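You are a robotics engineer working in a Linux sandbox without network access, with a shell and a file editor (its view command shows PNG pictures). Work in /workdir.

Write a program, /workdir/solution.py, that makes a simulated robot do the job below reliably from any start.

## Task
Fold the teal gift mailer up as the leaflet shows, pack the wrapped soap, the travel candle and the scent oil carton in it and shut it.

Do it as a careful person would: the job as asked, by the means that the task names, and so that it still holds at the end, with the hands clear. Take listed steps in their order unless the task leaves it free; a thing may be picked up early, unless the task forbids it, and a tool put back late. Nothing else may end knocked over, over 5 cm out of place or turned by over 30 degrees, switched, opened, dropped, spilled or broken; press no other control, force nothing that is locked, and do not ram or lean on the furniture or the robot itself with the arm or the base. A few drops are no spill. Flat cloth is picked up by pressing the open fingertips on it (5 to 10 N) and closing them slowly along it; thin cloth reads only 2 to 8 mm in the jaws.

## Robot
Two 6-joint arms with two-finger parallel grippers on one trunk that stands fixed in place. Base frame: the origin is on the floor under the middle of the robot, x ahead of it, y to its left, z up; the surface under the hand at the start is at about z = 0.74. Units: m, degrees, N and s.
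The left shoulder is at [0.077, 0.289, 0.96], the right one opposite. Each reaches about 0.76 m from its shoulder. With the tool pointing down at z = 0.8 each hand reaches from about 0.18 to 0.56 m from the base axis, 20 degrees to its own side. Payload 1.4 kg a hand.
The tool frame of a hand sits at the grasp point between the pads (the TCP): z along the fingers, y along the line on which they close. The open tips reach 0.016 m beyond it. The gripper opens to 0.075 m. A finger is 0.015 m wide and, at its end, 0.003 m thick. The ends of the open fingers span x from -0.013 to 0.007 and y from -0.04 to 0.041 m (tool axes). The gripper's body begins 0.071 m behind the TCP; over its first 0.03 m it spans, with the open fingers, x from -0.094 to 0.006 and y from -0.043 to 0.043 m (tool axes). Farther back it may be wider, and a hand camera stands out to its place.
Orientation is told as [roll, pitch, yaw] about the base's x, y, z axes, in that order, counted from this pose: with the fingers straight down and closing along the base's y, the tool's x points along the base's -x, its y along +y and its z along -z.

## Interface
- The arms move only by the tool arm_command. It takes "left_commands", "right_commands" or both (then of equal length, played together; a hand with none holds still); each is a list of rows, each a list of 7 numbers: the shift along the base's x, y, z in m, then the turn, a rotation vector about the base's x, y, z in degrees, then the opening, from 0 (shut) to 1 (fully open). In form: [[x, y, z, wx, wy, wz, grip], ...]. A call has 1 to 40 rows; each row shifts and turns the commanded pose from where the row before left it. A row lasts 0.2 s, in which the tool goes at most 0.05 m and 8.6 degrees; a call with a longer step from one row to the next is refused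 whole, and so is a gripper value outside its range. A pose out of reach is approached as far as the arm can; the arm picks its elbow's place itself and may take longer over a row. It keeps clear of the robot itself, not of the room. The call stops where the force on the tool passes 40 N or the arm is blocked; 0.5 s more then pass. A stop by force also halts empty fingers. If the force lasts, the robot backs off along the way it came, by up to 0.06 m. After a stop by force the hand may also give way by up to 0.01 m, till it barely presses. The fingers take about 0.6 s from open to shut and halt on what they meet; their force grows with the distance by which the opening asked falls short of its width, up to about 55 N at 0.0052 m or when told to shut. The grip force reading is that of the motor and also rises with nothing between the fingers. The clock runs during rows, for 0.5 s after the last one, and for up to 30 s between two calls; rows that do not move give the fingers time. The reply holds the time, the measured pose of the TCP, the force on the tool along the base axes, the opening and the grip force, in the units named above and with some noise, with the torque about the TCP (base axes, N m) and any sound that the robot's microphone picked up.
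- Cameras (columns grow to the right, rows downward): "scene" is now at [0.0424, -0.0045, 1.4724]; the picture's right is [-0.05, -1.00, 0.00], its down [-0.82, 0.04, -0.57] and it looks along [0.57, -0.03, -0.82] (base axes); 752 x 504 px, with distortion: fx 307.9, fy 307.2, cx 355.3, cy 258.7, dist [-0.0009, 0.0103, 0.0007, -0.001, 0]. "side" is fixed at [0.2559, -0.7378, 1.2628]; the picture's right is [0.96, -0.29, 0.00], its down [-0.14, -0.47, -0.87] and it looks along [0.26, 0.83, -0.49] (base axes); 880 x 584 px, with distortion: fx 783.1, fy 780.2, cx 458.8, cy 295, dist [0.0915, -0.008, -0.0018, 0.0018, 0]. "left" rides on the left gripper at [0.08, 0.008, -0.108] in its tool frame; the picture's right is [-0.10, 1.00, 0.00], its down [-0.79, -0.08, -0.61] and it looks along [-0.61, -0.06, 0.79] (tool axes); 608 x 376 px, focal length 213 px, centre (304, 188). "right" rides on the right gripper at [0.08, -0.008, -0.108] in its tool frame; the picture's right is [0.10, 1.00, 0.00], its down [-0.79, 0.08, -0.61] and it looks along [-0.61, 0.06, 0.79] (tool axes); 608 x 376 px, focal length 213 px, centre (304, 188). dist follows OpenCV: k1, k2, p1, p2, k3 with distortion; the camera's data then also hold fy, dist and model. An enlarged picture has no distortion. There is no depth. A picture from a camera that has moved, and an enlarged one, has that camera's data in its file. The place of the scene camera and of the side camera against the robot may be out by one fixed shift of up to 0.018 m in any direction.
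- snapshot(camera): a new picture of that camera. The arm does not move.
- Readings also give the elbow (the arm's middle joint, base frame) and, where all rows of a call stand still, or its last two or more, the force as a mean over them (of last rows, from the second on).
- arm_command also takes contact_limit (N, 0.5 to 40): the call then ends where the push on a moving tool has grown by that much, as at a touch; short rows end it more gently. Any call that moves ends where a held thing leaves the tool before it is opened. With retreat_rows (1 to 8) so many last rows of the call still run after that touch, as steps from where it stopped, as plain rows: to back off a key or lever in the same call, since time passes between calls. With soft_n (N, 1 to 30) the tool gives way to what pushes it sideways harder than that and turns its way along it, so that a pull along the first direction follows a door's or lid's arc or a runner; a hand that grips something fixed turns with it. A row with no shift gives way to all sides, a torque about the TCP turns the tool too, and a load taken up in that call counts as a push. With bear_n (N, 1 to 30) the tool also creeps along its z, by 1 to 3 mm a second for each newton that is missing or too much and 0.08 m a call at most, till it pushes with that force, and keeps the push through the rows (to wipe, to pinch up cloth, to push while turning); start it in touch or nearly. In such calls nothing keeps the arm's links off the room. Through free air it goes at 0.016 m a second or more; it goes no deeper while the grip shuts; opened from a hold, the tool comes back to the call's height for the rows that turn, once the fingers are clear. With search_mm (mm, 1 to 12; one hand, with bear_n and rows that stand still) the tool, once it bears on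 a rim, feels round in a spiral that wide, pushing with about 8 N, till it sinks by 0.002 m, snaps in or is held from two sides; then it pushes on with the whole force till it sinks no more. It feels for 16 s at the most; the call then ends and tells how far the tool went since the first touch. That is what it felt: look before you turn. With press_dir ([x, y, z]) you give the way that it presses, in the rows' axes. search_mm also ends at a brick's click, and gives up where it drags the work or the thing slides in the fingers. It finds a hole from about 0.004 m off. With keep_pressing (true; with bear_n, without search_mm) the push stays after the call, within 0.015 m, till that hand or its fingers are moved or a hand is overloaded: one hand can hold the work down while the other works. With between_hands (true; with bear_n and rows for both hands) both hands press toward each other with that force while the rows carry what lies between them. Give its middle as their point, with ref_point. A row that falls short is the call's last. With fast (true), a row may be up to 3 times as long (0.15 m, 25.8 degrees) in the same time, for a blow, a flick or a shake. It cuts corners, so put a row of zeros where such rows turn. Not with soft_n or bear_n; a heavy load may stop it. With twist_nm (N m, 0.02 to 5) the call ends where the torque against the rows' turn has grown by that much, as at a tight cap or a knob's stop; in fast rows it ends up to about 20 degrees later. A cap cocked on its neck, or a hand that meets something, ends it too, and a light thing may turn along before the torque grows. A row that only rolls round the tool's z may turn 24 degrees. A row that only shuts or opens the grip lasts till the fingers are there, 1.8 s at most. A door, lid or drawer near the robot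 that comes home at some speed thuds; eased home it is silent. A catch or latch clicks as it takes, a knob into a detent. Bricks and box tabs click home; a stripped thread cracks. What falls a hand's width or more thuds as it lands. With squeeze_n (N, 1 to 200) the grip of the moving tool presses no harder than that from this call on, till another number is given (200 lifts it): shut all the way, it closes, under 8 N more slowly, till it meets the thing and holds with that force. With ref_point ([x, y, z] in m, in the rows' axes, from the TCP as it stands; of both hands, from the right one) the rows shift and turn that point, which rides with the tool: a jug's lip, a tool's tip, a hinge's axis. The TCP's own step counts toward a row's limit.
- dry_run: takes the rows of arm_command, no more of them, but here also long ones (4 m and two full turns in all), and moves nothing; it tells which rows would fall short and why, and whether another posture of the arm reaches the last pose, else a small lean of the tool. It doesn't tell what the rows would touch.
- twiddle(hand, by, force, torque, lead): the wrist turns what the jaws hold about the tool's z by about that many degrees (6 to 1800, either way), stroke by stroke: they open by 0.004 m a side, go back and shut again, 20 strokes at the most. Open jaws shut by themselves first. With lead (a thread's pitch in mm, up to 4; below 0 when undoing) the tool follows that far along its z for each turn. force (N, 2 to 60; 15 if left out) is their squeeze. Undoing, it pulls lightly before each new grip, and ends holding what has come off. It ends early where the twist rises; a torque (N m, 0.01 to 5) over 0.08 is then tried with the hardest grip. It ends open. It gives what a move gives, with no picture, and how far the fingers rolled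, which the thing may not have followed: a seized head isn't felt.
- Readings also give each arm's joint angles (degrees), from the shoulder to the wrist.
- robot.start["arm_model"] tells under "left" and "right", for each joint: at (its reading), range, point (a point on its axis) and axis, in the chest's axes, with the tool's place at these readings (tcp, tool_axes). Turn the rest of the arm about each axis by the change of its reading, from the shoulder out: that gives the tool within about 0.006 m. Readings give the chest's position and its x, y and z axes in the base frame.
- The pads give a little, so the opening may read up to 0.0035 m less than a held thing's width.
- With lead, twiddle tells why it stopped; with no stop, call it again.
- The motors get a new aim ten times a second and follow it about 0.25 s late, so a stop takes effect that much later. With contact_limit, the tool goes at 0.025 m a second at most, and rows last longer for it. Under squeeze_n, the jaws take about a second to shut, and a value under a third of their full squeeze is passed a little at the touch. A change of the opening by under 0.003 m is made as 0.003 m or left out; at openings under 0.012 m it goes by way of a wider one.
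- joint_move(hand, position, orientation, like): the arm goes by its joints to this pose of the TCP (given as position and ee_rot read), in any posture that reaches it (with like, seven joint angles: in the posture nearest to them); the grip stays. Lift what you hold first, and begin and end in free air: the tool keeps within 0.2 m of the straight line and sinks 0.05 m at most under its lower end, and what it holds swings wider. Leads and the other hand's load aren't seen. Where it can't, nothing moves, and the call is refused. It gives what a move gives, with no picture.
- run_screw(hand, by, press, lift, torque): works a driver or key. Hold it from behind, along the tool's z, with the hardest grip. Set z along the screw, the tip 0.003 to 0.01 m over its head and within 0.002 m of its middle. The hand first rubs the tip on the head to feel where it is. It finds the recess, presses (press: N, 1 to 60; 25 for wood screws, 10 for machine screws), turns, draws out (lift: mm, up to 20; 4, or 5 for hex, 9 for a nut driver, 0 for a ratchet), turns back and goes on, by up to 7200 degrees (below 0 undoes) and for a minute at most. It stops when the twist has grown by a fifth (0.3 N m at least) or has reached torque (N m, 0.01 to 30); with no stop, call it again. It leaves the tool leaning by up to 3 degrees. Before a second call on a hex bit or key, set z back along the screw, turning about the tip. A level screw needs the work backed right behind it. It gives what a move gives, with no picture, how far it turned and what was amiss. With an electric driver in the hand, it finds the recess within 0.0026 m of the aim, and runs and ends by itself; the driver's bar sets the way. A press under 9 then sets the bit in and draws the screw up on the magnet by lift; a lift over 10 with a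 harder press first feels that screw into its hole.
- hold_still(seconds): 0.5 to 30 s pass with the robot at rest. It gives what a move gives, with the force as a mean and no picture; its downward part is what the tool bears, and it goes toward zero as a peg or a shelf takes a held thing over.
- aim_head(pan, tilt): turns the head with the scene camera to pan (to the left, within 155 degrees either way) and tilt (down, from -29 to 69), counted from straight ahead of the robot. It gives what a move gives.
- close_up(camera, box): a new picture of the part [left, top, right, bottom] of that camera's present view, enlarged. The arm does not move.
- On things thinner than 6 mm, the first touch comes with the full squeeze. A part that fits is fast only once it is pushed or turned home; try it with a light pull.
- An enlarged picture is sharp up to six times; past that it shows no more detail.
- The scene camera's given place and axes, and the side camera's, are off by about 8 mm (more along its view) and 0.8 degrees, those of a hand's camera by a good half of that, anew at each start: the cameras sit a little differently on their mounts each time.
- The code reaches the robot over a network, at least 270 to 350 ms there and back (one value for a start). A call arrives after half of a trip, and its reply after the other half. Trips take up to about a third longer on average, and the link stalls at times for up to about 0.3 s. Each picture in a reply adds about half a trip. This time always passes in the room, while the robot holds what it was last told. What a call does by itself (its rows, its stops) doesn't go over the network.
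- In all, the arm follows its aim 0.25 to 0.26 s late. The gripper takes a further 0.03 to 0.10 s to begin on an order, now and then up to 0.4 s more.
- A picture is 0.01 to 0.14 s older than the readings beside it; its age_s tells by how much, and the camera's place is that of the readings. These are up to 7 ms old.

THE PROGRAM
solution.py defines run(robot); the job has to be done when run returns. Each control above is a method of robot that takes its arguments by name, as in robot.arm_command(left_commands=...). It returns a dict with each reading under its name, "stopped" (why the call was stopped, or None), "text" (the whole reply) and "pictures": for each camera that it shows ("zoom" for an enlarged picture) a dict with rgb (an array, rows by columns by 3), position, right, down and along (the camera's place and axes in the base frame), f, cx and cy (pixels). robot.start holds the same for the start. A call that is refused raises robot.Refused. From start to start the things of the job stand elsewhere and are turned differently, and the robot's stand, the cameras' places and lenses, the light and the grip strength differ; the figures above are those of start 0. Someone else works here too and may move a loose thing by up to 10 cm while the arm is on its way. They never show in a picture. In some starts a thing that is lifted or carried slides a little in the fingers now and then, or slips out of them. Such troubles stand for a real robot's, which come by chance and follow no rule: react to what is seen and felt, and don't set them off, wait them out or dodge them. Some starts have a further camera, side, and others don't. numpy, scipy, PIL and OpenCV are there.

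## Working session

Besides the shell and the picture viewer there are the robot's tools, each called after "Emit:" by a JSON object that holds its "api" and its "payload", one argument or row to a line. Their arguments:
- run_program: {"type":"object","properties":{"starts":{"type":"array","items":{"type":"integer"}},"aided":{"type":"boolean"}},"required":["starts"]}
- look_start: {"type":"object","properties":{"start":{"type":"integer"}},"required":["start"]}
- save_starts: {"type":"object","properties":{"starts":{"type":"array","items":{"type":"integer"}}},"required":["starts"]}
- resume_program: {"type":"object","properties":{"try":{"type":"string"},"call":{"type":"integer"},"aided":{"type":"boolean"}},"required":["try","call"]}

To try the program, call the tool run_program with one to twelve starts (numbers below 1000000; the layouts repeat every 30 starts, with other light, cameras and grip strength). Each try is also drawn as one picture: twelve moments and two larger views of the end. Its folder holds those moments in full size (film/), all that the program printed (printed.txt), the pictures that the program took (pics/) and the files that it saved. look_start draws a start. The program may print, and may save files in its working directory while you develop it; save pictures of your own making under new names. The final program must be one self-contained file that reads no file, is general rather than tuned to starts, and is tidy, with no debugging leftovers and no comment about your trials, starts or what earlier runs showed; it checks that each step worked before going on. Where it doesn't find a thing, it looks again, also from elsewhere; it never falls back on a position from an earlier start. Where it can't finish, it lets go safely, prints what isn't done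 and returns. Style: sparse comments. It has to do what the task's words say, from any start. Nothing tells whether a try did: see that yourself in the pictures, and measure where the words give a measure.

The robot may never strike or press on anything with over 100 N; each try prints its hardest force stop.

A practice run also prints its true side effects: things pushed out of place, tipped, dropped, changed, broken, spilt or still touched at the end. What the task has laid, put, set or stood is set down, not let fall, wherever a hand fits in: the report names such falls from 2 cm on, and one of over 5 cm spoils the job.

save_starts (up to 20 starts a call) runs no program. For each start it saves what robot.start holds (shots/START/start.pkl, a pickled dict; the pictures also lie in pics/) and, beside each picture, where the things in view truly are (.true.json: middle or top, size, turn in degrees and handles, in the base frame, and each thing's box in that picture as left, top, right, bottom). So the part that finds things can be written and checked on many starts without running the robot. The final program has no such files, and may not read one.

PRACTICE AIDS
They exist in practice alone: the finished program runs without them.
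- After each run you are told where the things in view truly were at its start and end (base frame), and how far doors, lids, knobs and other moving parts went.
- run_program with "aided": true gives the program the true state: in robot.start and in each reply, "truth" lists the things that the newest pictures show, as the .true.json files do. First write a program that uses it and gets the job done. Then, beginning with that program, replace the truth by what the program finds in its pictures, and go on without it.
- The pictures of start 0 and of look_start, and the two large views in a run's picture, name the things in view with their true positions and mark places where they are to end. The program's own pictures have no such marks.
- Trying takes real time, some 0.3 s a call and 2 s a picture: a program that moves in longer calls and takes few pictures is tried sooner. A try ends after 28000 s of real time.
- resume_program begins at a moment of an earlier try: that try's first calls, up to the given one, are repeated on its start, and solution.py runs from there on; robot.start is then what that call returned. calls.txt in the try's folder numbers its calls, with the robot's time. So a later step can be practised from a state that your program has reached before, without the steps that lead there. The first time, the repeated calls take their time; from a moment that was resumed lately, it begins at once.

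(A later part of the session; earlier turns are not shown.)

```bash
cd /workdir && cat src/i.py src/j.py
```

```text
# ---------------------------------------------------------------- packing

BOARD = 9.0


# Ranges of View.tint.
AMBER = (-0.2, 0.3, -3), (0.7, 4, 0.3)
WHITE = (-0.25, -0.42, 0), (-0.05, -0.17, 0.9)
SAGE = (-0.36, -0.28, -0.3), (-0.165, -0.05, 0.6)
PINK = (-0.05, -0.42, -0.4), (0.25, -0.16, 0.6)


class Good:
    """One of the goods: its size and colour, the grip it can take, its place in the box, and where it is now."""

    def __init__(self, name, size, colour, squeeze, slot, leans, label=None):
        self.name, self.size, self.colour = name, vec(*size), colour
        self.squeeze, self.slot, self.leans, self.label = squeeze, slot, leans, label
        self.round = size[0] == size[1]
        self.foot, self.heading, self.doubted = None, 0.0, None

    def __repr__(self):
        return self.name

    def points(self, along, across, height=0.0):
        """A grid of points on the good, in shares of its size."""
        return np.array([self.foot + turn(EZ, self.heading) @ (self.size * [x, y, height]) for x in along for y in across])

    def find(self, view, mailer):
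        """Take the good's place from its label or its top in a picture; False if neither shows."""
        return (self.label and self.find_face(view, mailer, WHITE, self.label, self.label)
                or self.find_face(view, mailer, self.colour, *self.size[:2]))

    def find_face(self, view, mailer, colour, length, width):
        tint = view.tint()
        mask = cv2.morphologyEx(cv2.inRange(tint, *colour), cv2.MORPH_OPEN, np.ones((2, 2)))

        def measured(patch, floor=TABLE + BOARD):
            outline = view.onto(view.rays(patch[:, 0] - 0.5), floor + self.size[2])[:, :2].astype('float32')
            middle, (a, b), angle = cv2.minAreaRect(outline)
            hollow = max(0, 0.6 - cv2.contourArea(outline) / (a * b + 1))
            misfit = abs(min(a, b) - width) + 0.3 * abs(max(a, b) - length) + 50 * hollow
            return misfit, vec(*middle, floor), angle + 90 * (a < b)

        patches = cv2.findContours(mask, cv2.RETR_EXTERNAL, cv2.CHAIN_APPROX_NONE)[0]
        patch = min(patches, key=lambda p: measured(p)[0], default=None)
        if patch is None or measured(patch)[0] > 3 + width / 6:
            return False
        _, self.foot, self.heading = measured(patch)
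        around = view.project(self.points((-0.7, 0, 0.7), (-1, -0.8, 0.8, 1)))
        if (abs(mailer.local(self.foot)[:2]) < (54, 90)).all():
            _, self.foot, self.heading = measured(patch, TABLE + CARD)
        elif np.mean((sample(tint[..., 0], around) > -0.08) & (sample(tint[..., 1], around) > -0.14)) > 0.7:
            _, self.foot, self.heading = measured(patch, TABLE)
        return True

    def shows_in(self, view):
        """Whether both flanks of the good are where they should be, as the hand over it sees them."""
        low, high = self.colour
        mask = cv2.inRange(view.tint(), (*low[:2], low[2] - 0.15), high) > 0
        flanks = [self.points(np.linspace(-0.25, 0.25, 9), side * np.linspace(0.15, 0.35, 5), not self.round) for side in SIDES]
        return all(sample(mask, view.project(flank), 0).mean() > 0.25 for flank in flanks)

    def grasp(self, foot, heading, lean, tilt=0.0):
        """Jaws round the good, leaning back along its length and tilted across it."""
        rot = turn(EZ, heading) @ turn(EX, tilt) @ posture(lean)
        low = 4 + jut(rot, -EZ) + abs(rot[2, 1]) * self.size[1] / 2
        return Way(foot + turn(EZ, heading) @ vec(4 if self.round else -2, 0, low), rot)


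def make_goods():
    return [Good('travel candle', (50, 50, 24), AMBER, 15, (17, 11.5), (39,), label=30),
            Good('wrapped soap', (72, 48, 21), SAGE, 15, (-5, -45.5), (31, 36)),
            Good('scent oil carton', (70, 24, 24), PINK, 7, (-5, 55), (31, 36))]


class Packer(Builder):
    def __init__(self, robot):
        super().__init__(robot)
        self.goods = make_goods()

    def packed(self, good):
        return good.foot is not None and (abs(self.mailer.local(good.foot)[:2]) < (45, 80)).all()

    def find_goods(self):
        """Look for the goods on the board's side of the table, then in the box, farther afield and from the hand."""
        def region(xs, ys):
            return self.enlarge([vec(x, y, TABLE) for x in xs for y in ys], 0)

        views = (lambda: region((270, 740), (-400, self.mailer.place[1] + 90)), lambda: self.last_look,
                 lambda: region((150, 850), (-650, 0)), lambda: region((150, 850), (-100, 600)),
                 lambda: self.hand_view(RIGHT))
        missing = self.goods
        for take in views:
            view = take()
            missing = [good for good in missing if not good.find(view, self.mailer)]
            dev_found(self, view, missing)  # dev
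            if not missing:
                return
        raise GiveUp(f'the {missing[0].name} is not to be seen')

    def best_grasp(self, good, foot, options):
        """Of these headings, leans and tilts, the one that takes the good at this place, and its margin."""
        arm, card = self.hands.arms[RIGHT], self.mailer.surface()

        def margin(option):
            way = good.grasp(foot, *option)
            return min(arm.margin(way, card), arm.margin(way.but(50 * EZ), card))

        best = first_fit(options, margin)
        return best, margin(best)

    def bearing(self, good):
        out = good.foot - self.hands.arms[RIGHT].points[0]
        return np.degrees(np.arctan2(out[1], out[0]))

    def any_heading(self, good):
        return [(self.bearing(good) + swing, lean, 0) for lean in good.leans for swing in (0, 30, -30, 60, -60, 90, -90)]

    def own_heading(self, good, leans, tilts=(0,)):
        return [(wrap(good.heading, 180) + flip, lean, tilt) for tilt in tilts for lean in leans for flip in (0, 180)]

    def detour(self, start, end):
        """How far out to the right the hand goes between two poses, so that its camera passes the lid."""
        arm, card = self.hands.arms[RIGHT], self.mailer.surface()

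        def margin(shift):
            return min(arm.margin(Way(*between((start.tip, start.rot), (end.tip, end.rot), k)).but(shift), card)
                       for k in np.linspace(0, 1, 7))

        return first_fit([self.mailer.way(0, -out, 0) for out in (0, 30, 60, 90, 120)], margin)

    def pull_nearer(self, good):
        """Draw a good that is too far off to be grasped toward the robot, by its far top edge."""
        heading = self.bearing(good)
        if not good.round:
            heading += wrap(good.heading + 90 - heading, 180)
        along = turn(EZ, heading) @ EX
        options = self.any_heading(good) if good.round else self.own_heading(good, good.leans)
        distance = first_fit(range(30, 160, 20), lambda d: self.best_grasp(good, good.foot - d * along, options)[1] - 3)

        def ways(option):
            depth, lean = option
            rot, beyond = turn(EZ, heading) @ posture(lean), (depth * sin(lean) + 9) / cos(lean)
            hook = Way(good.foot + (good.size[1] / 2 + beyond + 5) * along + (good.size[2] - depth) * EZ, rot, good.size[0] / 2)
            return [hook.but(-(depth + 18) / cos(lean) * rot[:, 2]), hook, hook.but(-(distance + 6) * along)]

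        above, hook, end = ways(self.easiest(RIGHT, [(d, lean) for d in (14, 11) for lean in (25, 33, 40, 46, 51)], ways))
        say('   pull', distance, heading)  # dev
        self.travel(RIGHT, above, height=60)
        self.hands.move({RIGHT: [hook, hook, end, end.but(8 * along), end.but(8 * along + 50 * EZ)]}, step=10)

    def make_reachable(self, good):
        """Turn a good that lies awkwardly with a more upright hand, or else draw it nearer."""
        (wanted, _, _), then = self.best_grasp(good, good.foot, self.any_heading(good))
        (heading, lean, _), now = self.best_grasp(good, good.foot, self.own_heading(good, (20, 8, -4, -12)))
        turned = good.grasp(good.foot, heading + wrap(wanted - heading, 180), lean)
        if min(then, now, self.hands.arms[RIGHT].margin(turned, self.mailer.surface())) < 3:
            return self.pull_nearer(good)
        way = good.grasp(good.foot, heading, lean)
        say('   turn', heading, wanted, lean, now, then)  # dev
        self.pick(good, way)
        self.hands.move({RIGHT: [way.but(12 * EZ), turned.but(12 * EZ)]}, step=12)
        self.set_down(good, [turned], 60 * EZ)

    def holds(self, good):
        return abs(self.hands.gap(RIGHT) - good.size[1] + 1) < 5

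    def pick(self, good, way, aside=0.0):
        hands = self.hands
        way = way.but(gap=min(FULL_GAP, good.size[1] + 30))
        self.travel(RIGHT, way.but(50 * EZ + aside), height=90)
        hands.move({RIGHT: way.but(50 * EZ)}, step=25, rest=1)
        seen_twice = good.doubted is not None and np.linalg.norm(good.doubted - good.foot) < 4
        dev_hand(self, good)  # dev
        if not seen_twice and not good.shows_in(self.hand_view(RIGHT)):
            good.doubted = good.foot
            raise Halted(f'the {good.name} has moved')
        hands.move({RIGHT: way}, step=12, rest=1)
        hands.move({RIGHT: way.but(gap=0)}, squeeze_n=good.squeeze, rest=8)
        say('  gripped', hands.gap(RIGHT), hands.state['right_finger_force'], way.tip - hands.tip(RIGHT))  # dev
        if not self.holds(good):
            raise Halted(f'the {good.name} is not in the jaws')
        hands.carrying = True

    def set_down(self, good, path, away):
        hands, gap = self.hands, good.size[1] + 6
        hands.move({RIGHT: path + [path[-1].but(force=-1.5 * EZ)]}, step=8, rest=2)
        tr(self, f'set {hands.gap(RIGHT):.1f} {self.mailer.local(path[-1].tip)}', RIGHT)  # dev
        high = hands.tip(RIGHT)[2] - path[-1].tip[2]
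        if high > 32:
            raise Halted(f'the {good.name} has caught on something')
        way, hands.carrying = Way(*hands.pose(RIGHT)) if high > 10 else path[-1], False
        hands.move({RIGHT: [way, way.but(gap=gap)]}, rest=3)
        hands.move({RIGHT: [way.but(shift, gap=gap) for shift in (25 * EZ, away)]}, step=15, squeeze_n=200)

    def pack(self, good):
        m, hands = self.mailer, self.hands
        options = self.any_heading(good) if good.round else self.own_heading(good, good.leans, (0, 5, -5, 9, -9))
        grasp, margin = self.best_grasp(good, good.foot, options)
        if margin < 3:
            return self.make_reachable(good)
        way, good.heading = good.grasp(good.foot, *grasp), grasp[0]
        tilt = 0 if good.round else 9 * np.sign(good.slot[1])
        slot, middle = vec(*good.slot, CARD), self.goods[0]
        if self.packed(middle):
            slot[1] += np.clip(m.local(middle.foot)[1] - middle.slot[1], -4, 4)
        goal = self.easiest(RIGHT, [good.grasp(m.at(*slot), m.place[2], lean, tilt) for lean in good.leans],
                            lambda w: [w, w.but(68 * EZ)])
        inward = m.way(-5, -0.8 * tilt, 0)
        beside = goal.but(m.way(-25, -175 - slot[1], 42))
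        aside = self.detour(way.but(36 * EZ), beside)
        carry = [way.but(36 * EZ), way.but(36 * EZ + aside), beside.but(aside), beside]
        self.pick(good, way, aside)
        try:
            hands.move({RIGHT: carry}, step=22)
            self.confirm()
            hands.move({RIGHT: [beside.but(26 * EZ), goal.but(68 * EZ + inward)]}, step=22, rest=2)
            hands.trim(RIGHT)
            self.confirm()
            if not self.holds(good):
                raise Halted(f'the {good.name} has slipped')
            self.set_down(good, [goal.but(32 * EZ + inward), goal.but(28 * EZ), goal], m.way(-15, 0, 80))
        except Halted:
            if hands.carrying and self.holds(good):
                here = Way(*hands.pose(RIGHT))
                back = [here.but((goal.tip[2] + 70 - here.tip[2]) * EZ), beside.but(26 * EZ)]
                hands.move({RIGHT: back + carry[::-1]}, step=22)
                self.set_down(good, [way], 60 * EZ)
                hands.move({RIGHT: way.but(60 * EZ + aside, gap=hands.gaps[RIGHT])})
            raise

# ---------------------------------------------------------------- shutting

# How the hand stands (swing toward the robot, rise over the table) at each angle of a wing.
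WING_STROKE = [(0, 32, 32), (35, 55, 34), (62, 70, 33), (90, 62, 32), (120, 55, 30), (160, 55, 28)]
# Tucking in: the angles of the lid and the flap, the hand's lean, the far finger's room, the push along X and down.
TUCKING = [(50, 80, 25, 16, 1.0, 0.5), (52, 92, 28, 12, 1.9, 0.8), (53, 102, 30, 7, 2.8, 1.0), (55, 110, 31, 2, 3.1, 1.1),
           (59, 112, 33, 0, 2.9, 1.4), (64, 112, 35, 0, 2.6, 1.7), (68, 110, 35, 0, 2.4, 2.0), (71, 107, 33, 0, 2.0, 2.2)]


class Closer(Packer):
    catching = ()  # the wings that may have kept the lid from going down
    lid_down = False  # a fingertip has felt the lid lie on the box
    nudge = 0  # how much farther in the tuck flap is to be pushed than planned

    def steady_box(self, side, force=16):
        """A fingertip bears on the narrow top of a side wall, out of the lid's way."""
        m, hands, spot = self.mailer, self.hands, vec(-12, 88 * side, 57)
        aim = way = pressing(m.at(*spot), self.stance(side, [(back, 30 * side) for back in (28, 36)], spot[:2], force + 2, 57))

        def miss():
            return (hands.tip(side) - way.tip) @ m.rot

        self.travel(side, way.but(10 * EZ))
        for _ in range(9):
            hands.move({side: [aim.but(6 * EZ), aim.but(-3 * EZ)]}, step=8, rest=1)
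            tr(self, f'landed {miss()[1]:.1f}', side)  # dev
            if abs(miss()[1]) < 2:
                hands.move({side: [aim.but(force=-share * force * EZ) for share in (0.35, 0.7, 1)]}, rest=1)
                tr(self, 'bearing', side)  # dev
                if -4 < side * miss()[1] < 3.3:
                    break
            aim = aim.but(m.way(0, -0.8 * miss()[1], 0))
        if np.linalg.norm(miss() / [15, 4.5, 9]) > 1:
            raise Halted('the finger is not on the wall')
        hands.arms[side].shift = hands.arms[side].shift - 0.7 * (miss()[2] - 1) * EZ
        del hands.goals[side]  # once unloaded it must not bear down again, as it would slip off

    def at_wing(self, side, angle, rest, clear=0.0):
        """A finger behind a wing: at first its side takes the wing's edge, later its tip pushes on."""
        name, (angles, *leans) = ('wing', side), np.array(WING_STROKE).T
        toward, rise = (np.interp(angle, angles, lean) for lean in leans)
        m, overlap = self.mailer, np.interp(angle, (0, 70, 120, 160), (13, 11, 10, 12))
        shape = m.folded({name: angle, 'lid': m.angles['lid'] + np.interp(angle, (0, 70, 100, 160), (0, 2, 0, -8))})
        return behind(shape, name, (160, (128.3 - overlap) * side), m.rot @ slant(side, toward, rise),
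                      moment(name, angle, rest) / np.interp(angle, (50, 75, 130), (48, 35, 45)), 0,
                      clear + overlap * np.tan(np.radians(max(0, toward - angle))))

    def fold_wing(self, side, peak=178):
        m, rest = self.mailer, self.mailer.angles['wing', side]
        self.steady_box(-side)
        start = self.at_wing(side, rest - 8, rest, clear=10)
        self.travel(side, start.but(m.way(0, 55 * side, 25)), height=130)
        self.hands.move({side: start}, step=20)
        if self.follow(side, [self.at_wing(side, a, rest) for a in np.arange(peak, rest + 5, -20)[::-1]], 2.5) > 16:
            raise Halted('the wing does not go round')
        tr(self, 'peak', side, -side, fresh=True)  # dev
        ways = [self.at_wing(side, angle, 100, clear) for angle, clear in ((150, 0), (125, 0), (100, 3), (80, 10))]
        self.hands.move({side: ways + [ways[-1].but(m.way(-20, 70 * side, 30))]}, step=10)
        self.withdraw(-side)
        m.angles['wing', side], self.catching = 97, [s for s in self.catching if s != side]

    def best_hand(self, asides, ways):
        """The hand, and its lean to its own side, that get through ways(lean) most easily."""
        return max(((side, side * aside) for side in SIDES for aside in asides),
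                   key=lambda option: min(*map(self.hands.arms[option[0]].margin, ways(option[1])), 20 - abs(option[1]) / 6))

    def on_tuck(self, lid, angle, aside, gap=0.0, push=0.0, lid_rest=0.0):
        """Jaws astride the tuck flap, come from its free edge."""
        m, side = self.mailer, np.sign(aside)
        axes, shift = m.folded({'lid': lid, 'tuck': angle}).frames()['tuck']
        rot = axes @ turn(EY, 90) @ posture(0, aside, -90 * side)
        return Way(axes @ vec(226.3, 25 * side, CARD / 2) + shift, rot, gap,
                   (push + moment('lid', -lid, -lid_rest)) / 104 * m.way(cos(lid), 0, sin(lid)), m.way(0, -push, 0))

    def fold_tuck(self, peak=126, back=-42):
        """Crease the tuck flap, bending the lid back as far as the wrist needs it."""
        m, hands, lid, rest = self.mailer, self.hands, self.mailer.angles['lid'], self.mailer.angles['tuck']
        side, aside = self.best_hand((30, 42, 54), lambda a: [self.on_tuck(lid, rest, a), self.on_tuck(back, peak, a, push=160)])
        after, lid_after = max(rest, rest_after(peak)), -rest_after(-back)
        self.steady_box(-side)
        around = self.on_tuck(lid, rest, aside, gap=60, lid_rest=lid)
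        self.travel(side, around.but(m.way(0, 85 * side, 5)), height=150)
        hands.move({side: around}, step=15)
        hands.move({side: around.but(gap=0)}, squeeze_n=30, rest=5)
        tr(self, f'astride {hands.gap(side):.1f}', side, -side, fresh=True)  # dev
        if not 1 < hands.gap(side) < 6:
            raise Halted('the tuck flap is not in the jaws')
        hands.move({side: [self.on_tuck(b, a, aside, push=moment('tuck', a, rest))
                           for b, a in np.linspace((lid, rest), (back, peak), 7)[1:]]}, step=10, rest=2)
        tr(self, f'tuck {hands.gap(side):.1f}', side, fresh=True)  # dev
        ways = [self.on_tuck(b, a, aside, 0, moment('tuck', a, after), lid_after)
                for b, a in np.linspace((back, peak), (lid_after, after), 4)]
        hands.move({side: ways}, step=12)
        tr(self, 'eased', side, fresh=True)  # dev
        around = ways[-1].but(gap=40)
        hands.move({side: [around] * 3 + [around.but(m.way(0, 100 * side, 5))]}, step=15, squeeze_n=200)
        self.withdraw(-side)
        m.angles.update(lid=lid_after, tuck=after)

    def fork(self, lean):
        """The left hand's axes with its jaws along X, come from the left."""
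        return self.mailer.rot @ turn(EY, -lean) @ posture(0, 42, -90)

    def on_lid(self, lid, force=0.0, lean=-10, gap=42, reach=71):
        """The far fingertip on the lid."""
        rot = self.fork(lean)
        way = behind(self.mailer.folded({'back': 90, 'lid': lid}), 'lid', (108.7 + reach, -22), rot, force)
        return way.but(-gap / 2 * rot[:, 1], gap=gap, moment=np.cross(gap / 2 * rot[:, 1], way.force))

    def crease_lid(self, peak=78):
        """Bend the lid well down with the tuck flap still outside. It comes back half way, and is pliant from then on."""
        m, rest = self.mailer, self.mailer.angles['lid']
        self.steady_box(RIGHT, 21)

        def at(lid, rest=rest):
            return self.on_lid(lid, moment('lid', lid, rest) / 72, lean=6, gap=0, reach=81)

        self.travel(LEFT, at(rest - 16).but(m.way(0, 150, 0)), height=130)
        self.hands.move({LEFT: at(rest - 16)}, step=20)
        if self.follow(LEFT, [at(lid) for lid in np.arange(peak, rest + 4, -14)[::-1]], 3, 0.07) > 16:
            self.catching = SIDES
            raise Halted('the lid does not go down')
        self.hands.move({LEFT: [at(lid, 42) for lid in (62, 48, 34, 22)] + [at(22).but(70 * EZ, force=0 * EZ)]}, step=15)
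        self.withdraw(RIGHT)
        m.angles['lid'] = 42

    def over_corner(self, lid, tuck, lean, room, along=0.0, down=0.0, reach=36):
        """The near fingertip on the tuck flap and the far one over the lid."""
        m, rot = self.mailer, self.fork(lean)
        axes, shift = m.folded({'back': 90, 'lid': lid, 'tuck': tuck}).frames()['tuck']
        gap = min(64, (reach * sin(tuck) + 2) / cos(lid - lean) + room)
        return pressing(axes @ vec(212.3 + reach, -22, 0) + shift, rot).but(
            gap / 2 * rot[:, 1], gap=gap, force=m.way(along, 0, -down))

    def press_home(self):
        m, hands = self.mailer, self.hands
        hands.move({LEFT: [self.on_lid(91, force) for force in (7, 12, 17)]}, step=8, rest=1)
        tr(self, f'pressed {hands.tip(LEFT)[2] - self.on_lid(91).tip[2]:.1f}', LEFT, RIGHT, fresh=True)  # dev
        self.lid_down = hands.tip(LEFT)[2] < self.on_lid(85).tip[2]
        self.lift_off(LEFT, height=70)
        m.angles.update(lid=90, tuck=88)

    def tuck_in(self):
        """Bring the lid down with the tuck flap bent in, so that it passes inside the front wall."""
        m, hands, rest = self.mailer, self.hands, self.mailer.angles['tuck']
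        self.steady_box(RIGHT, 21)
        start = self.over_corner(m.angles['lid'] + m.angles['back'] - 90, rest, 22, 28)
        self.travel(LEFT, start.but(14 * EZ), height=170)
        ways = [self.over_corner(*step).but(m.way(self.nudge * (step[1] > 100), 0, 0)) for step in TUCKING if step[1] > rest + 4]
        if self.follow(LEFT, ways, 3, 0.06, near=4) > 10:
            way = Way(*hands.pose(LEFT), 66)
            self.nudge += -4 if m.local(way.tip)[0] > m.local(ways[-1].tip)[0] + 6 else 3
            hands.move({LEFT: [way.but(m.way(-10, 0, 0))] * 3}, step=8)
            raise Halted('the tuck flap does not go in')
        for step in ((72, 4, 14), (75, 4.5, -10)):
            hands.move({LEFT: self.on_lid(*step)}, step=8, rest=1)
            tr(self, f'over {step}', LEFT, RIGHT, fresh=True)  # dev
        self.press_home()
        self.withdraw(RIGHT)

    def press_lid(self):
        self.travel(LEFT, self.on_lid(80).but(35 * EZ), height=150)
        self.press_home()

    def look_at_lid(self):
        """From above, a shut lid has the outline of a half open one, so the right hand looks at it from aside."""
        m = self.mailer
        poses = [m.rot @ slant(RIGHT, toward, rise) for rise in (26, 34) for toward in (35, 20, 50)]
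        self.travel(RIGHT, self.easiest(RIGHT, [Way(m.at(0, 0, 60) - rot @ vec(-20, 0, 210), rot, FULL_GAP)
                                                for rot in poses], lambda way: [way]), height=150)
        view = self.hand_view(RIGHT)
        self.park(RIGHT)
        dev_keep(self, view, m, m, ['lid', 'tuck'])  # dev
        m.angles['lid'], m.angles['tuck'] = read_lid(m, view)
        say('  lid', m.angles['lid'], m.angles['tuck'])  # dev
```

```bash
cd /workdir && cat src/k.py src/dev.py; cat r.sh mk.sh fin.sh
```

```text
# ---------------------------------------------------------------- the job

# Places that suit the arms: y, then x and heading.
FOLDING_PLACES = [(90, 413, 5), (150, 415, 7), (200, 408, 11), (240, 397, 14), (280, 388, 18)]
LAST_WALL_PLACES = [(90, 424, 2), (200, 424, 5)]
PACKING_PLACES = [(40, 415, 0), (200, 420, 4)]


class Job(Closer):
    def folding_steps(self):
        m, angles = self.mailer, self.mailer.angles
        for side in (RIGHT, LEFT):
            if self.tabs[side] == 1:
                yield 2, None, self.seat_side, side
        if all(self.tabs.values()):
            return
        places = LAST_WALL_PLACES if self.tabs[RIGHT] else FOLDING_PLACES
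        if (self.tabs[RIGHT] or angles['outer', RIGHT] < 20) and self.route(places, 16):
            yield 4, None, self.slide, places, 16
        for side in SIDES:
            if not self.tabs[side] and m.rolled(side) < (6 if side in self.pried else 22):
                yield 6, 'a side wall does not come up', self.pry_side, side
        if angles['front'] < (17 if angles['back'] < 25 else 13):
            yield 5, 'the front wall does not come up', self.pry_front
        if angles['back'] < 25:
            yield 4, 'the back wall does not come up', self.raise_back
        for name, fold in (('front', self.fold_front), ('back', self.fold_back)):
            if angles[name] < 68:
                yield 4, f'the {name} wall does not stay up', fold
        for side in (RIGHT, LEFT):
            if self.tabs[side]:
                continue
            if m.rolled(side) > 250:
                yield 3, 'a side wall does not lock', self.seat_side, side
            least = min(angles['front ear', side], angles['back ear', side])
            if least < 82 and angles['outer', side] < 20:
                yield (2, None, self.fold_ears, side) if least > 70 else (5, 'an ear does not stay in', self.fold_ears, side)
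            if min(angles['front'], angles['back']) < 81 and side == RIGHT:
                yield 2, None, self.square_walls
            yield 5, 'a side wall does not lock', self.roll_side, side

    def packing_steps(self):
        if self.route(PACKING_PLACES, 45):
            yield 2, None, self.slide, PACKING_PLACES, 45
        self.find_goods()
        shoulder = self.hands.arms[RIGHT].points[0]
        for good in sorted(self.goods, key=lambda g: (not g.round, np.linalg.norm(g.foot - shoulder))):
            if not self.packed(good):
                yield 7, f'the {good.name} is not in the box', self.pack, good

    def closing_steps(self):
        angles = self.mailer.angles
        if angles['lid'] > 20:
            self.look_at_lid()
        if angles['lid'] < 12 and self.route(PACKING_PLACES, 45, slack=5):
            yield 3, None, self.slide, PACKING_PLACES, 45
        if angles['tuck'] < 55 and angles['lid'] + angles['tuck'] < 95:
            yield 3, None, self.fold_tuck
        if angles['lid'] < 28:
            for side in (RIGHT, LEFT):
                if angles['wing', side] < 86 or side in self.catching:
                    yield 5, 'a wing does not stay in' if angles['wing', side] < 75 else None, self.fold_wing, side
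            yield 4, None, self.crease_lid
        if angles['lid'] < 61:
            yield 5, 'the lid does not shut', self.tuck_in
        if angles['lid'] < 80 or not self.lid_down:
            yield 3, 'the lid does not stay shut', self.press_lid

    def slide(self, ideal, room):
        route = self.route(ideal, room)
        say('   route', route[0], route[-1], len(route))  # dev
        if any(self.tabs.values()):
            self.slide_box(route)
        else:
            self.slide_blank(route)

    def work(self, steps):
        """Do the first step that is wanted and has tries left, look, and go on till none is wanted.
        A step is its number of tries, what is wrong if they fail (None if it can be left), and what to call."""
        tries = Counter()
        for _ in range(80):
            before, self.untouched = self.mailer.folded({}), True
            try:
                for most, fault, action, *args in steps():
                    key = action.__name__, repr(args)
                    if tries[key] < most:
                        break
                    if fault:
                        raise GiveUp(fault)
                else:
                    return
                tries[key] += 1
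                dev_step(self, key, tries[key])  # dev
                action(*args)
                self.park(*SIDES)
            except Halted as why:
                say('   HALTED', why)  # dev
                self.get_clear()
            self.look(before)
        raise GiveUp('the work does not get on')


def run(robot):
    robot = Counted(robot)  # dev
    job = Job(robot)
    left = [('folded', job.folding_steps), ('packed', job.packing_steps), ('shut', job.closing_steps)]
    try:
        job.calibrate()
        job.look(job.mailer)
        while left:
            job.work(left[0][1])
            left.pop(0)
        print('The mailer is folded, packed and shut.')
    except (GiveUp, robot.Refused) as why:
        job.get_clear()
        print(f"Not done: the mailer is not {', not '.join(name for name, _ in left)} ({why}).")
    dev_end(job)  # dev
# ======== dev harness
import pickle, os, glob, time
np.set_printoptions(suppress=True, precision=1, linewidth=220)
def say(*a): print(*[round(float(x),1) if isinstance(x,(float,np.floating)) else x for x in a])
class Counted:
    def __init__(s,robot,n=0): s._r=robot; s.start=robot.start; s.Refused=robot.Refused; s.n=n; s.truth={t['name']:t for t in robot.start.get('truth',[])}; s.clock=0; s.last={}
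    def __getattr__(s,k):
        f=getattr(s._r,k)
        def g(**kw):
            s.n+=1; r=f(**kw); s.clock=r.get('clock',s.clock); s.last=r
            s.truth.update({t['name']:t for t in r.get('truth',[])})
            odd=[f'{a}: {v}'[:200] for a,v in r.items() if a not in ('stopped','text','clock','chest position','chest axes','head pan, tilt','truth','pictures') and not a.startswith(('left_','right_')) and 'joints allow' not in a and 'stops so far' not in a and not a.startswith('stopped')]
            pass
            if (odd or r.get('stopped')) and k not in('dry_run','snapshot','close_up'): print('  !',s.n,k,r.get('stopped'),odd)
            return r
        return g
def plain(o): return {k:v for k,v in vars(o).items() if k not in('robot','hands','arms','scene','mailer','rgb','teal','card','colours','table','goods','last_look')}
def ck(j,name):
    st={k:v for k,v in j.hands.state.items() if k!='pictures'}
    pickle.dump(dict(n=j.robot.n,job=plain(j),hands={**plain(j.hands),'state':st,'goals':{s:vars(w) for s,w in j.hands.goals.items()}},arms={s:plain(a) for s,a in j.hands.arms.items()},scene=plain(j.scene),mailer=plain(j.mailer),table=plain(j.table),goods=[plain(g) for g in getattr(j,'goods',[])],truth=j.robot.truth),open(f'ck_{name}.pkl','wb'))
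    print(f'== {name} call {j.robot.n} t={j.robot.clock:.0f}')
def new(cls,d): o=cls.__new__(cls); vars(o).update(d); return o
def resume(robot,cls,tr,name):
    d=pickle.load(open(f'/workdir/runs/{tr}/ck_{name}.pkl','rb')); r=Counted(robot,d['n']); r.truth={**d['truth'],**r.truth}
    j=new(cls,d['job']); j.robot=r; j.hands=new(Hands,d['hands']); j.hands.robot=r; vars(j.hands).setdefault('goals',{}); j.hands.arms={s:new(Arm,a) for s,a in d['arms'].items()}
    for a in j.hands.arms.values(): a.limits=np.maximum(a.range.T+[[2],[-2]],vec(-180,-180,STRAIGHT_ELBOW,-180,-180,-180))
    j.hands.goals={s:new(Way,w) for s,w in j.hands.goals.items()}
    vars(j).setdefault('tabs',{1:0,-1:0}); vars(j).setdefault('pried',set()); j.scene=new(View,d['scene']); j.mailer=new(Mailer,d['mailer'])
    if 'table' in d: j.table=new(Table,d['table'])
    if d.get('goods'): j.goods=[new(Good,g) for g in d['goods']]
    return j
TN={'front':'front wall','back':'back wall','lid':'lid','tuck':'tuck flap'}
for _s in SIDES:
    for _a,_b in (('front ear','front ear'),('back ear','back ear'),('outer','outer wall'),('top','wall top'),('inner','inner wall'),('wing','lid wing')): TN[_a,_s]=NAME[_s]+' '+_b
def short(n): return n if isinstance(n,str) else NAME[n[1]][0].upper()+''.join(w[:2] for w in n[0].split())
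def true_angles(j): return {k:j.robot.truth['teal gift mailer '+v]['now'] for k,v in TN.items() if 'teal gift mailer '+v in j.robot.truth}
def true_place(j):
    m=j.robot.truth['teal gift mailer']; return vec(1e3*m['centre'][0],1e3*m['centre'][1],m['yaw']+90)
def fmt(a): return ' '.join(f'{short(k)}={v:.0f}' for k,v in a.items() if abs(v)>1.6)
from scipy.spatial import cKDTree
def hand_cloud(gap):
    P=[]
    for s in np.r_[0:30:3,30:82:5]:
        x0=np.interp(s,[0,47,70],[-8,-48,-94]); y1=np.interp(s,[0,26,69],[2.2,7,24.5])
        for x in np.linspace(x0,6.5,max(3,int((6.5-x0)/5))):
            for y in (0,y1): P+=[(x,gap/2+y,16-s),(x,-gap/2-y,16-s)]
    for s in (81,98,115):
        for x in np.linspace(-97,7,12):
            for y in np.linspace(-43,43,10): P.append((x,y,16-s))
    for s in range(115,270,12):
        for a in range(0,360,20): P.append((-44+(30 if s<210 else 42)*cos(a),(30 if s<210 else 42)*sin(a),16-s))
    for k in np.linspace(0,1,8): P+=[(7+70*k,y,16-112-25*k) for y in(-10,10)]
    for x in (72,92,112):
        for y in(-24,0,24):
            for s in(120,140,160): P.append((x,y,16-s))
    return np.array(P)-TIP
def cloud(w): return hand_cloud(w.gap)@w.rot.T+w.tip
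def hand_gap(a,b): return cKDTree(cloud(a)).query(cloud(b))[0].min()
def panel_gaps(w,m,below=8,smin=0):
    C=cloud(w); C=C[-(C-w.tip)@w.rot[:,2]>=smin]; out={}
    for n,(R,t) in m.frames().items():
        p=PANELS[n]; L=(C-t)@R; d=np.hypot(np.maximum((L[:,:2]@p.normals.T-p.limits).max(1),0),np.maximum(abs(L[:,2]-CARD/2)-CARD/2,0))
        if d.min()<below: out[short(n)]=(round(float(d.min()),1),int(-(C[d.argmin()]-w.tip)@w.rot[:,2]))
    return out
def now(j,s): return Way(*j.hands.pose(s),j.hands.gap(s))
VERBOSE=[1]; SHOWN={}
def news(j):
    a=true_angles(j); out={k:v for k,v in a.items() if abs(v-SHOWN.get(k,0))>0.8}; SHOWN.update(out)
    return ' '.join(f'{short(k)}={v:.0f}' for k,v in out.items())
def tr(j,tag,*sides,fresh=False):
    if not VERBOSE[0]: return
    m=j.mailer; h=j.hands; hg=hand_gap(*[Way(*h.told[s],h.gaps[s]) for s in SIDES])
    if fresh and j.robot.truth: j.picture_of(m)
    print(' ',tag,' '.join(f'{NAME[s][0]}:{m.local(h.tip(s)).round()} F{h.force(s)@m.rot}' for s in sides),'|',news(j),'|',true_place(j) if j.robot.truth and fresh else '',f'HANDS {hg:.0f}' if hg<40 else '')
def trace(j,tag,side,way):
    if VERBOSE[0]>1: tr(j,f'{tag} lag {(way.tip-j.hands.tip(side))@j.mailer.rot}',side,fresh=VERBOSE[0]>2)
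def true_good(j,g):
    t=j.robot.truth[g.name]; off=j.offset
    g.foot=vec(1e3*t['centre'][0]+off[0],1e3*t['centre'][1]+off[1],1e3*t['foot_top_z'][0]); g.heading=t['yaw']+off[2]
STOP=[None]; CHEAT=[0]; TRIES=[99]
class Stop(Exception): pass
LOUD={}
def dev_step(j,key,n):
    if LOUD: VERBOSE[0]=LOUD.get(key[0],1)
    if n>=TRIES[0]: raise Stop()
    name=key[0]+''.join(c for c in key[1][:24] if c.isalpha() or c=='-')[:8]+str(n)
    if name==STOP[0]: ck(j,name); raise Stop()
    ck(j,name)
def fresh_angles(j):
    seen={t['name'] for t in j.robot.last.get('truth',[])}
    return {k:v for k,v in true_angles(j).items() if 'teal gift mailer '+TN[k] in seen}
def dev_keep(j,view,m,before,creases):
    d=dict(view=plain(view),rgb=view.rgb.astype('uint8'),place=m.place.copy(),prior=dict(m.angles),before=dict(before.angles),creases=creases)
    if j.robot.truth: d.update(true=true_angles(j),fresh=list(fresh_angles(j)),true_place=true_place(j))
    pickle.dump(d,open(f'look_{j.robot.n:03d}.pkl','wb'))
SEEN={}
def dev_seen(j,m,view,share,count):
    ch={k:v for k,v in m.angles.items() if abs(v-SEEN.get(k,0))>2.5}; SEEN.update(ch)
    out=f'  look {j.robot.n} {m.place} {share:.2f}/{count} '+' '.join(f'{short(k)}={v:.0f}' for k,v in ch.items())
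    if j.robot.truth:
        ta=fresh_angles(j); bad={k:v for k,v in ta.items() if abs(v-m.angles[k])>3}
        out+=f' | off {m.place-true_place(j)} '+' '.join(f'{short(k)} {m.angles[k]:.0f}!={v:.0f}' for k,v in bad.items())
        if CHEAT[0]: m.angles.update({k:v for k,v in ta.items() if abs(v-m.angles[k])>CHEAT[0]})
    print(out)
def skeleton(j,s,w):
    a=j.hands.arms[s]; q=a.aim(w)[0]; _,_,J,P=a.true(q); ax=J[3:].T
    seg=[(P[2]+30*EZ,P[3]),(P[3]-25*ax[3],P[3]+25*ax[3]),(P[3],P[4]),(P[4]-40*ax[4],P[4]+25*ax[4]),(P[5],w.tip+w.rot@vec(-42,0,-125))]
    return np.vstack([np.linspace(p,r,10) for p,r in seg])
def arm_gap(j,wl,wr):
    A,B=skeleton(j,LEFT,wl),skeleton(j,RIGHT,wr); D=np.linalg.norm(A[:,None]-B[None],axis=2)-76; i,k=np.unravel_index(D.argmin(),D.shape)
    x=min(cKDTree(A).query(cloud(wr))[0].min(),cKDTree(B).query(cloud(wl))[0].min())-38
    return f'{D.min():.0f}({i/10:.1f},{k/10:.1f})/{x:.0f}/{hand_gap(wl,wr):.0f}'
def wrist_gaps(j,s,w,m,below=20):
    C=skeleton(j,s,w)[10:40]; out={}
    for n,(R,t) in m.frames().items():
        p=PANELS[n]; L=(C-t)@R; d=np.hypot(np.maximum((L[:,:2]@p.normals.T-p.limits).max(1),0),abs(L[:,2]))-38
        if d.min()<below: out['w'+short(n)]=round(float(d.min()))
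    return out
def goods_truth(j): return {n:t for n,t in j.robot.truth.items() if 'mailer ' not in n}
def dev_found(j,v,missing):
    pickle.dump(dict(view=plain(v),rgb=v.rgb.astype('uint8'),truth=goods_truth(j),place=j.mailer.place),open(f'goods_{j.robot.n:03d}.pkl','wb'))
    out=[]
    for g in j.goods:
        if g in missing: out.append('MISSING'); continue
        t=j.robot.truth.get(g.name); o=f'{j.mailer.local(g.foot).round()}/{wrap(g.heading-j.mailer.place[2],180):.0f}'
        if t:
            tm=Mailer(true_place(j)); o+=f" err{(j.mailer.local(g.foot)-tm.local(vec(*(1e3*np.array(t['centre'][:2])),1e3*t['foot_top_z'][0]))).round()}"+(f" TILT{t['tilt']}" if t['tilt']>3 else '')
        out.append(o)
    print('  goods',*out)
def dev_hand(j,g):
    v=j.hand_view(RIGHT)
    pickle.dump(dict(view=plain(v),rgb=v.rgb.astype('uint8'),truth=goods_truth(j),good=plain(g)),open(f'hand_{j.robot.n:03d}.pkl','wb'))
def dev_film(j):
    try: j.robot.snapshot(camera='side')
    except Exception as e: pass

def dev_end(j):
    if j.mailer is not None: ck(j,'end')
    if j.robot.truth: print('END',fmt(true_angles(j)))
# usage: sh r.sh TRY CKNAME 'python statements before work' 'steps'
sh mk.sh <<F
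def run(robot):
    j=resume(robot,Job,'$1','$2')
    $3
    try: j.look(j.mailer); ${4:-j.work(j.folding_steps); j.work(j.packing_steps); j.work(j.closing_steps)}
    except GiveUp as e: print('GIVEUP',e)
    except Stop: return
    dev_end(j)
F
cd /workdir; cat $(ls src/?.py) src/dev.py - > solution.py; python3 -m py_compile solution.py && echo built
cd /workdir; cat src/?.py | grep -v '# dev$' | sed 's/except Halted as why:$/except Halted:/' | python3 -c "
import sys,re
s=sys.stdin.read(); s=re.sub(r'\n+(# -{20,})',r'\n\n\n\1',s); print(s.rstrip())" > solution.py; python3 -m py_compile solution.py && echo final built; python3 -m pyflakes solution.py 2>/dev/null
```

```bash
cd /workdir && sed -n '/== packtravelca1/,$p' runs/082_start110/printed.txt | cut -c1-230 | head -170
```

```text
== packtravelca1 call 280 t=687
  gripped 49.1 15.2 [ 1.5 -1.2  2.8]
  set 49.1 [21.  11.5 10.7] r:[21. 14. 14.] F[ 0.5  0.1 -2.4] | back=89 Lto=80 |  
  look 296 [431.2  80.9   2.1] 0.80/254  | off [10.2 -4.1  0.1] 
  goods [18. 11.  2.]/88 err[-1. -0. -0.] [ 153. -240.    9.]/-75 err[-3.  1.  0.] [ -15. -280.    9.]/-83 err[-1.  0.  0.]
== packscentoil1 call 297 t=722
   HALTED the scent oil carton has moved
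  look 306 [431.3  80.9   2.1] 0.80/253  | off [10.3 -4.1  0.1] 
  goods [18. 11.  2.]/88 err[-1. -0. -0.] [ 153. -240.    9.]/-76 err[-4.  1.  0.] [ -15. -280.    9.]/-83 err[-2. -0.  0.]
== packscentoil2 call 307 t=739
  gripped 23.6 7.0 [-0.  -1.2  2.4]
  set 23.6 [-7.  54.5 11.7] r:[-8. 56. 15.] F[ 0.3  0.1 -2.4] |  |  
  look 322 [431.3  80.9   2.1] 0.77/243  | off [10.3 -4.1  0.1] 
  goods [18. 11.  2.]/89 err[-1. -0. -0.] [ 153. -240.    9.]/-75 err[-3.  1.  0.] [-6. 52.  2.]/1 err[ 1. -0. -0.]
== packwrappeds1 call 323 t=776
  gripped 49.1 15.0 [ 1.  -0.3 -0. ]
   confirm 10535.6
  set 49.0 [ 152.7 -238.4   20.1] r:[ 150. -236.   20.] F[-0.1 -0.3 -1.7] |  |  
   HALTED the mailer has moved
  look 343 [437.3 121.7   1.9] 0.36/108 lid=8 tuck=-21 Lwi=21 Rwi=72 | off [ 11.3 -27.3  -0.1] lid 8!=-1 tuck -21!=-0 Lwi 21!=7
  look 345 [436.5 144.5   1.9] 0.79/244 lid=1 tuck=-0 Lwi=7 Rwi=1 | off [10.5 -4.5 -0.1] 
== slide1 call 345 t=826
   route [436.5 144.5   1.9] [436.  44.   0.] 6
  look 354 [434.7  49.    0.7] 0.78/248  | off [10.7 -4.  -0.3] 
  goods [16.  6.  2.]/89 err[-1. -0. -0.] [ 152. -204.    9.]/-74 err[-3.  2.  0.] [-7. 49.  2.]/3 err[ 1.  0. -0.]
== packwrappeds2 call 355 t=851
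  gripped 49.1 15.1 [ 0.1 -2.   0. ]
  set 48.6 [ -7.  -49.5  13.6] r:[ -9. -48.  20.] F[ 1.5  0.2 -4.4] |  |  
  look 371 [434.6  49.1   0.7] 0.75/238  | off [10.6 -3.9 -0.3] 
  goods [17.  6.  2.]/89 err[-1. -0. -0.] [ -2. -49.   2.]/0 err[-1.  1. -0.] [-7. 49.  2.]/3 err[ 1.  0. -0.]
== fold_tuck1 call 372 t=890
  landed -1.0 l:[-11.  87.  64.] F[ 2.1 -2.2 -4.5] |  |  
  bearing l:[-10.  85.  65.] F[  0.6  -0.5 -17.8] |  |  
  astride 2.4 r:[ 56. -23. 173.] F[-0.1 -0.4  0.4] l:[-10.  86.  62.] F[  0.8  -0.8 -18.2] | lid=0 tuck=-1 | [425.  53.   1.] 
  tuck 2.4 r:[115. -24. 138.] F[ 1.5 -0.2 -1.7] | back=84 lid=-34 tuck=121 | [426.  53.   1.] 
  eased r:[ 79. -23. 164.] F[-3.3 -2.4  1.7] | back=89 lid=-17 tuck=67 | [426.  53.   1.] 
  look 389 [436.2  48.9   1.1] 0.79/321 lid=-14 tuck=65 | off [10.2 -4.1  0.1] 
== fold_wing-1 call 389 t=930
  landed -1.6 l:[-12.  86.  62.] F[ 1.4 -1.2 -3.2] | lid=-16 |  
  bearing l:[-11.  85.  62.] F[  0.1   0.3 -16.7] | Lto=84 Lin=95 |  
  peak r:[ 73. -51. 104.] F[ 1.1  0.6 -0.8] l:[-12.  86.  60.] F[  0.1   0.4 -16.3] | lid=-21 Lto=94 Lin=86 Rwi=25 | [424.  54.   1.] 
  look 418 [434.7  50.1   0.5] 0.77/311 Rwi=38 | off [10.7 -3.9 -0.5] Lto 80!=93 Lin 100!=86
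== fold_wing-2 call 418 t=980
  landed -0.6 l:[-9. 87. 60.] F[ 0.6 -0.7 -1.6] | lid=-16 Lto=93 Rwi=38 |  
  bearing l:[-9. 85. 61.] F[ -1.1   1.5 -14.6] |  |  
  peak r:[ 73. -48. 104.] F[-0.4 -0.9  0.3] l:[-8. 86. 61.] F[ -1.    1.2 -14.8] | lid=-23 Rwi=172 | [424.  54.   1.] 
  look 440 [434.9  50.1   0.6] 0.75/315 Lwi=10 Rwi=92 | off [10.9 -3.9 -0.4] Lto 80!=93 Lin 100!=86 Lwi 10!=7
== fold_wing1 call 440 t=1021
  landed 1.7 r:[-10. -86.  61.] F[ 0.3  0.3 -1. ] | lid=-16 Rwi=92 |  
  bearing r:[ -7. -87.  61.] F[ -1.2  -1.1 -15.1] |  |  
  peak l:[ 76.  56. 100.] F[-0.2 -4.6 -2.6] r:[ -10. -103.   59.] F[  1.4   4.  -21.1] | Lwi=55 Rto=90 Rin=90 Rwi=94 | [431.  46.  -4.] 
  look 471 [426.7  53.3   4.7] 0.79/318 lid=-8 Lwi=38 | off [10.7 -3.7 -0.3] Lto 80!=93 Lin 100!=86
== fold_wing2 call 471 t=1074
  landed -0.0 r:[-10. -88.  60.] F[ 0.3  0.4 -1.3] | back=90 lid=-12 tuck=66 Lwi=36 Rwi=92 |  
  bearing r:[ -7. -89.  60.] F[ -1.1  -0.8 -15.6] |  |  
  peak l:[ 69.  50. 108.] F[ 3.  -2.2 -2.3] r:[ -8. -89.  61.] F[ -0.8  -0.4 -16.1] | lid=-23 Lwi=159 | [418.  56.   4.] 
  look 493 [428.6  51.9   3.6] 0.73/300 lid=-14 Lwi=86 | off [10.6 -4.1 -0.4] Lto 80!=93 Lin 100!=86 Rto 80!=90
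== fold_wing3 call 493 t=1116
  landed 0.2 r:[ -9. -88.  60.] F[ 0.3  0.6 -1.2] | back=89 lid=-16 Lwi=86 |  
  bearing r:[ -7. -87.  61.] F[ -1.5  -1.2 -14.6] |  |  
  peak l:[ 74.  51. 104.] F[ 1.8 -0.9 -1.1] r:[ -7. -87.  61.] F[ -1.4  -1.2 -14.6] | lid=-24 Lwi=172 | [418.  56.   4.] 
  look 510 [428.7  51.9   3.5] 0.73/303 Lwi=96 | off [10.7 -4.1 -0.5] Lto 80!=93 Lin 100!=86 Rto 80!=90
== crease_lid1 call 510 t=1150
  landed 1.0 r:[ -9. -87.  61.] F[ 0.3  0.5 -1.3] | lid=-16 Lwi=96 |  
  bearing r:[ -9. -88.  60.] F[ -1.3  -1.1 -20.1] |  |  
  look 536 [428.9  51.8   3.7] 0.56/184 lid=47 tuck=-36 | off [10.9 -4.2 -0.3] tuck -36!=66 Lto 80!=93 Lin 100!=86 Rto 80!=90
  lid 44.5 67.7
== tuck_in1 call 540 t=1208
  landed 0.9 r:[-11. -87.  62.] F[ 0.4  0.7 -1.5] | back=91 lid=42 |  
  bearing r:[-10. -87.  60.] F[ -1.4  -1.2 -19.8] |  |  
  over (72, 4, 14) l:[-35. -21.  76.] F[-1.4  0.  -3.9] r:[-10. -87.  61.] F[ -1.4  -1.3 -19.8] | back=89 lid=74 tuck=101 | [418.  56.   4.] 
  over (75, 4.5, -10) l:[-33. -22.  83.] F[-1.9  0.4 -3.8] r:[-10. -87.  61.] F[ -1.4  -1.3 -19.8] | back=91 | [418.  56.   4.] 
  pressed 18.3 l:[-36. -23.  82.] F[ -0.6  -3.7 -23.6] r:[ -9. -87.  61.] F[ -1.4  -1.4 -19.8] |  | [418.  56.   4.] 
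  look 569 [429.   51.7   3.6] 0.40/116 lid=90 tuck=88 | off [11.  -4.3 -0.4] Lto 80!=93 Lin 100!=86 Rto 80!=90
  look 571 [428.3  51.7   3.4] 0.35/108 lid=76 | off [10.3 -4.3 -0.6] Lto 80!=93 Lin 100!=86 Rto 80!=90
  look 573 [428.4  51.7   3.5] 0.42/148 lid=86 tuck=-45 | off [10.4 -4.3 -0.5] Lto 80!=93 Lin 100!=86 Rto 80!=90
  lid 77.1 92
== press_lid1 call 577 t=1270
  pressed 17.7 l:[-40. -19.  82.] F[ -0.4  -4.8 -24.4] r:[-206. -457.  179.] F[-0.3 -0.2  0.6] | lid=75 tuck=100 | [418.  56.   4.] 
  look 584 [428.3  51.6   3.5] 0.46/133 lid=90 tuck=88 | off [10.3 -4.4 -0.5] Lto 80!=93 Lin 100!=86 Rto 80!=90
  lid 77.1 92
== press_lid2 call 588 t=1296
  pressed 17.7 l:[-43. -19.  82.] F[ -0.4  -4.4 -24.4] r:[-205. -460.  177.] F[-0.1  0.1  2.6] | back=90 | [418.  56.   4.] 
  look 595 [428.3  51.6   3.5] 0.47/138  | off [10.3 -4.4 -0.5] Lto 80!=93 Lin 100!=86 Rto 80!=90
  lid 77.0 92
== press_lid3 call 599 t=1322
  pressed 17.8 l:[-41. -19.  82.] F[ -0.4  -4.8 -24.9] r:[-209. -461.  176.] F[0.2 0.3 4.2] |  | [418.  56.   4.] 
  look 606 [428.3  51.6   3.5] 0.48/140  | off [10.3 -4.4 -0.5] Lto 80!=93 Lin 100!=86 Rto 80!=90
  lid 77.0 99
Not done: the mailer is not shut (the lid does not stay shut).
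== end call 612 t=1350
END front=90 back=90 lid=75 tuck=100 Lfrea=90 Lbaea=90 Lou=90 Lto=93 Lin=86 Lwi=96 Rfrea=90 Rbaea=90 Rou=90 Rto=90 Rin=90 Rwi=92
```

```bash
cd /workdir && ls runs/082_start110/pics | grep -v json | tail -32 | tr '\n' ' '; sed -n '440,471p' runs/082_start110/calls.txt | cut -c1-170; cat mont.py
```

```text
567_zoom.png 571_zoom.png 592_zoom.png 594_zoom.png 595_right.png 598_zoom.png 602_zoom.png 617_zoom.png 619_zoom.png 621_zoom.png 625_zoom.png 626_scene.png 627_zoom.png 628_scene.png 629_zoom.png 631_zoom.png 632_right.png 635_zoom.png 637_zoom.png 640_zoom.png 642_zoom.png 643_right.png 646_zoom.png 648_zoom.png 651_zoom.png 653_zoom.png 654_right.png 657_zoom.png 660_zoom.png 663_zoom.png 665_zoom.png 666_right.png 440 1021.8 s close_up
441 1027.0 s arm_command
442 1027.4 s close_up
443 1029.2 s arm_command
444 1031.4 s arm_command
445 1035.6 s arm_command
446 1036.0 s close_up
447 1037.9 s arm_command
448 1039.5 s arm_command
449 1040.6 s arm_command
450 1042.2 s arm_command
451 1043.4 s arm_command
452 1044.7 s arm_command
453 1046.0 s arm_command
454 1047.1 s arm_command
455 1048.4 s arm_command
456 1049.7 s arm_command
457 1050.9 s arm_command
458 1052.2 s arm_command
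459 1053.3 s arm_command
460 1054.4 s arm_command
461 1055.7 s arm_command
462 1056.9 s arm_command
463 1058.0 s arm_command
464 1059.3 s arm_command
465 1060.4 s arm_command
466 1061.7 s arm_command
467 1062.0 s close_up
468 1067.2 s arm_command
469 1070.4 s arm_command
470 1073.8 s arm_command
471 1074.1 s close_up
import sys,glob
from PIL import Image,ImageDraw
import numpy as np
def mont(files,out,cols=2,w=None,gamma=1.0):
    ims=[Image.open(f).convert('RGB') for f in files]
    w=w or ims[0].width; h=int(ims[0].height*w/ims[0].width)
    W=Image.new('RGB',(w*cols,h*((len(ims)+cols-1)//cols)))
    for i,(m,f) in enumerate(zip(ims,files)):
        m.thumbnail((w,h),Image.LANCZOS) if m.width>w else None
        if m.width<w*0.95 and m.height<h*0.95:
            k=min(w/m.width,h/m.height); m=m.resize((int(m.width*k),int(m.height*k)),Image.LANCZOS)
        m=Image.fromarray((255*(np.array(m)/255)**gamma).astype('uint8'))
        ImageDraw.Draw(m).text((3,3),f.split('/')[-1][:-4],fill='yellow')
        W.paste(m,((i%cols)*w,(i//cols)*h))
    W.save(out)
if __name__=='__main__':
    run=sorted(glob.glob(f'runs/{sys.argv[1]}*'))[-1]
    fs=[]
    for p in sys.argv[4:]: fs+=sorted(glob.glob(f'{run}/pics/{p}*.png'))
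    mont(fs,'pics/m.png',int(sys.argv[2]),int(sys.argv[3]),0.7)
    print(len(fs))
```

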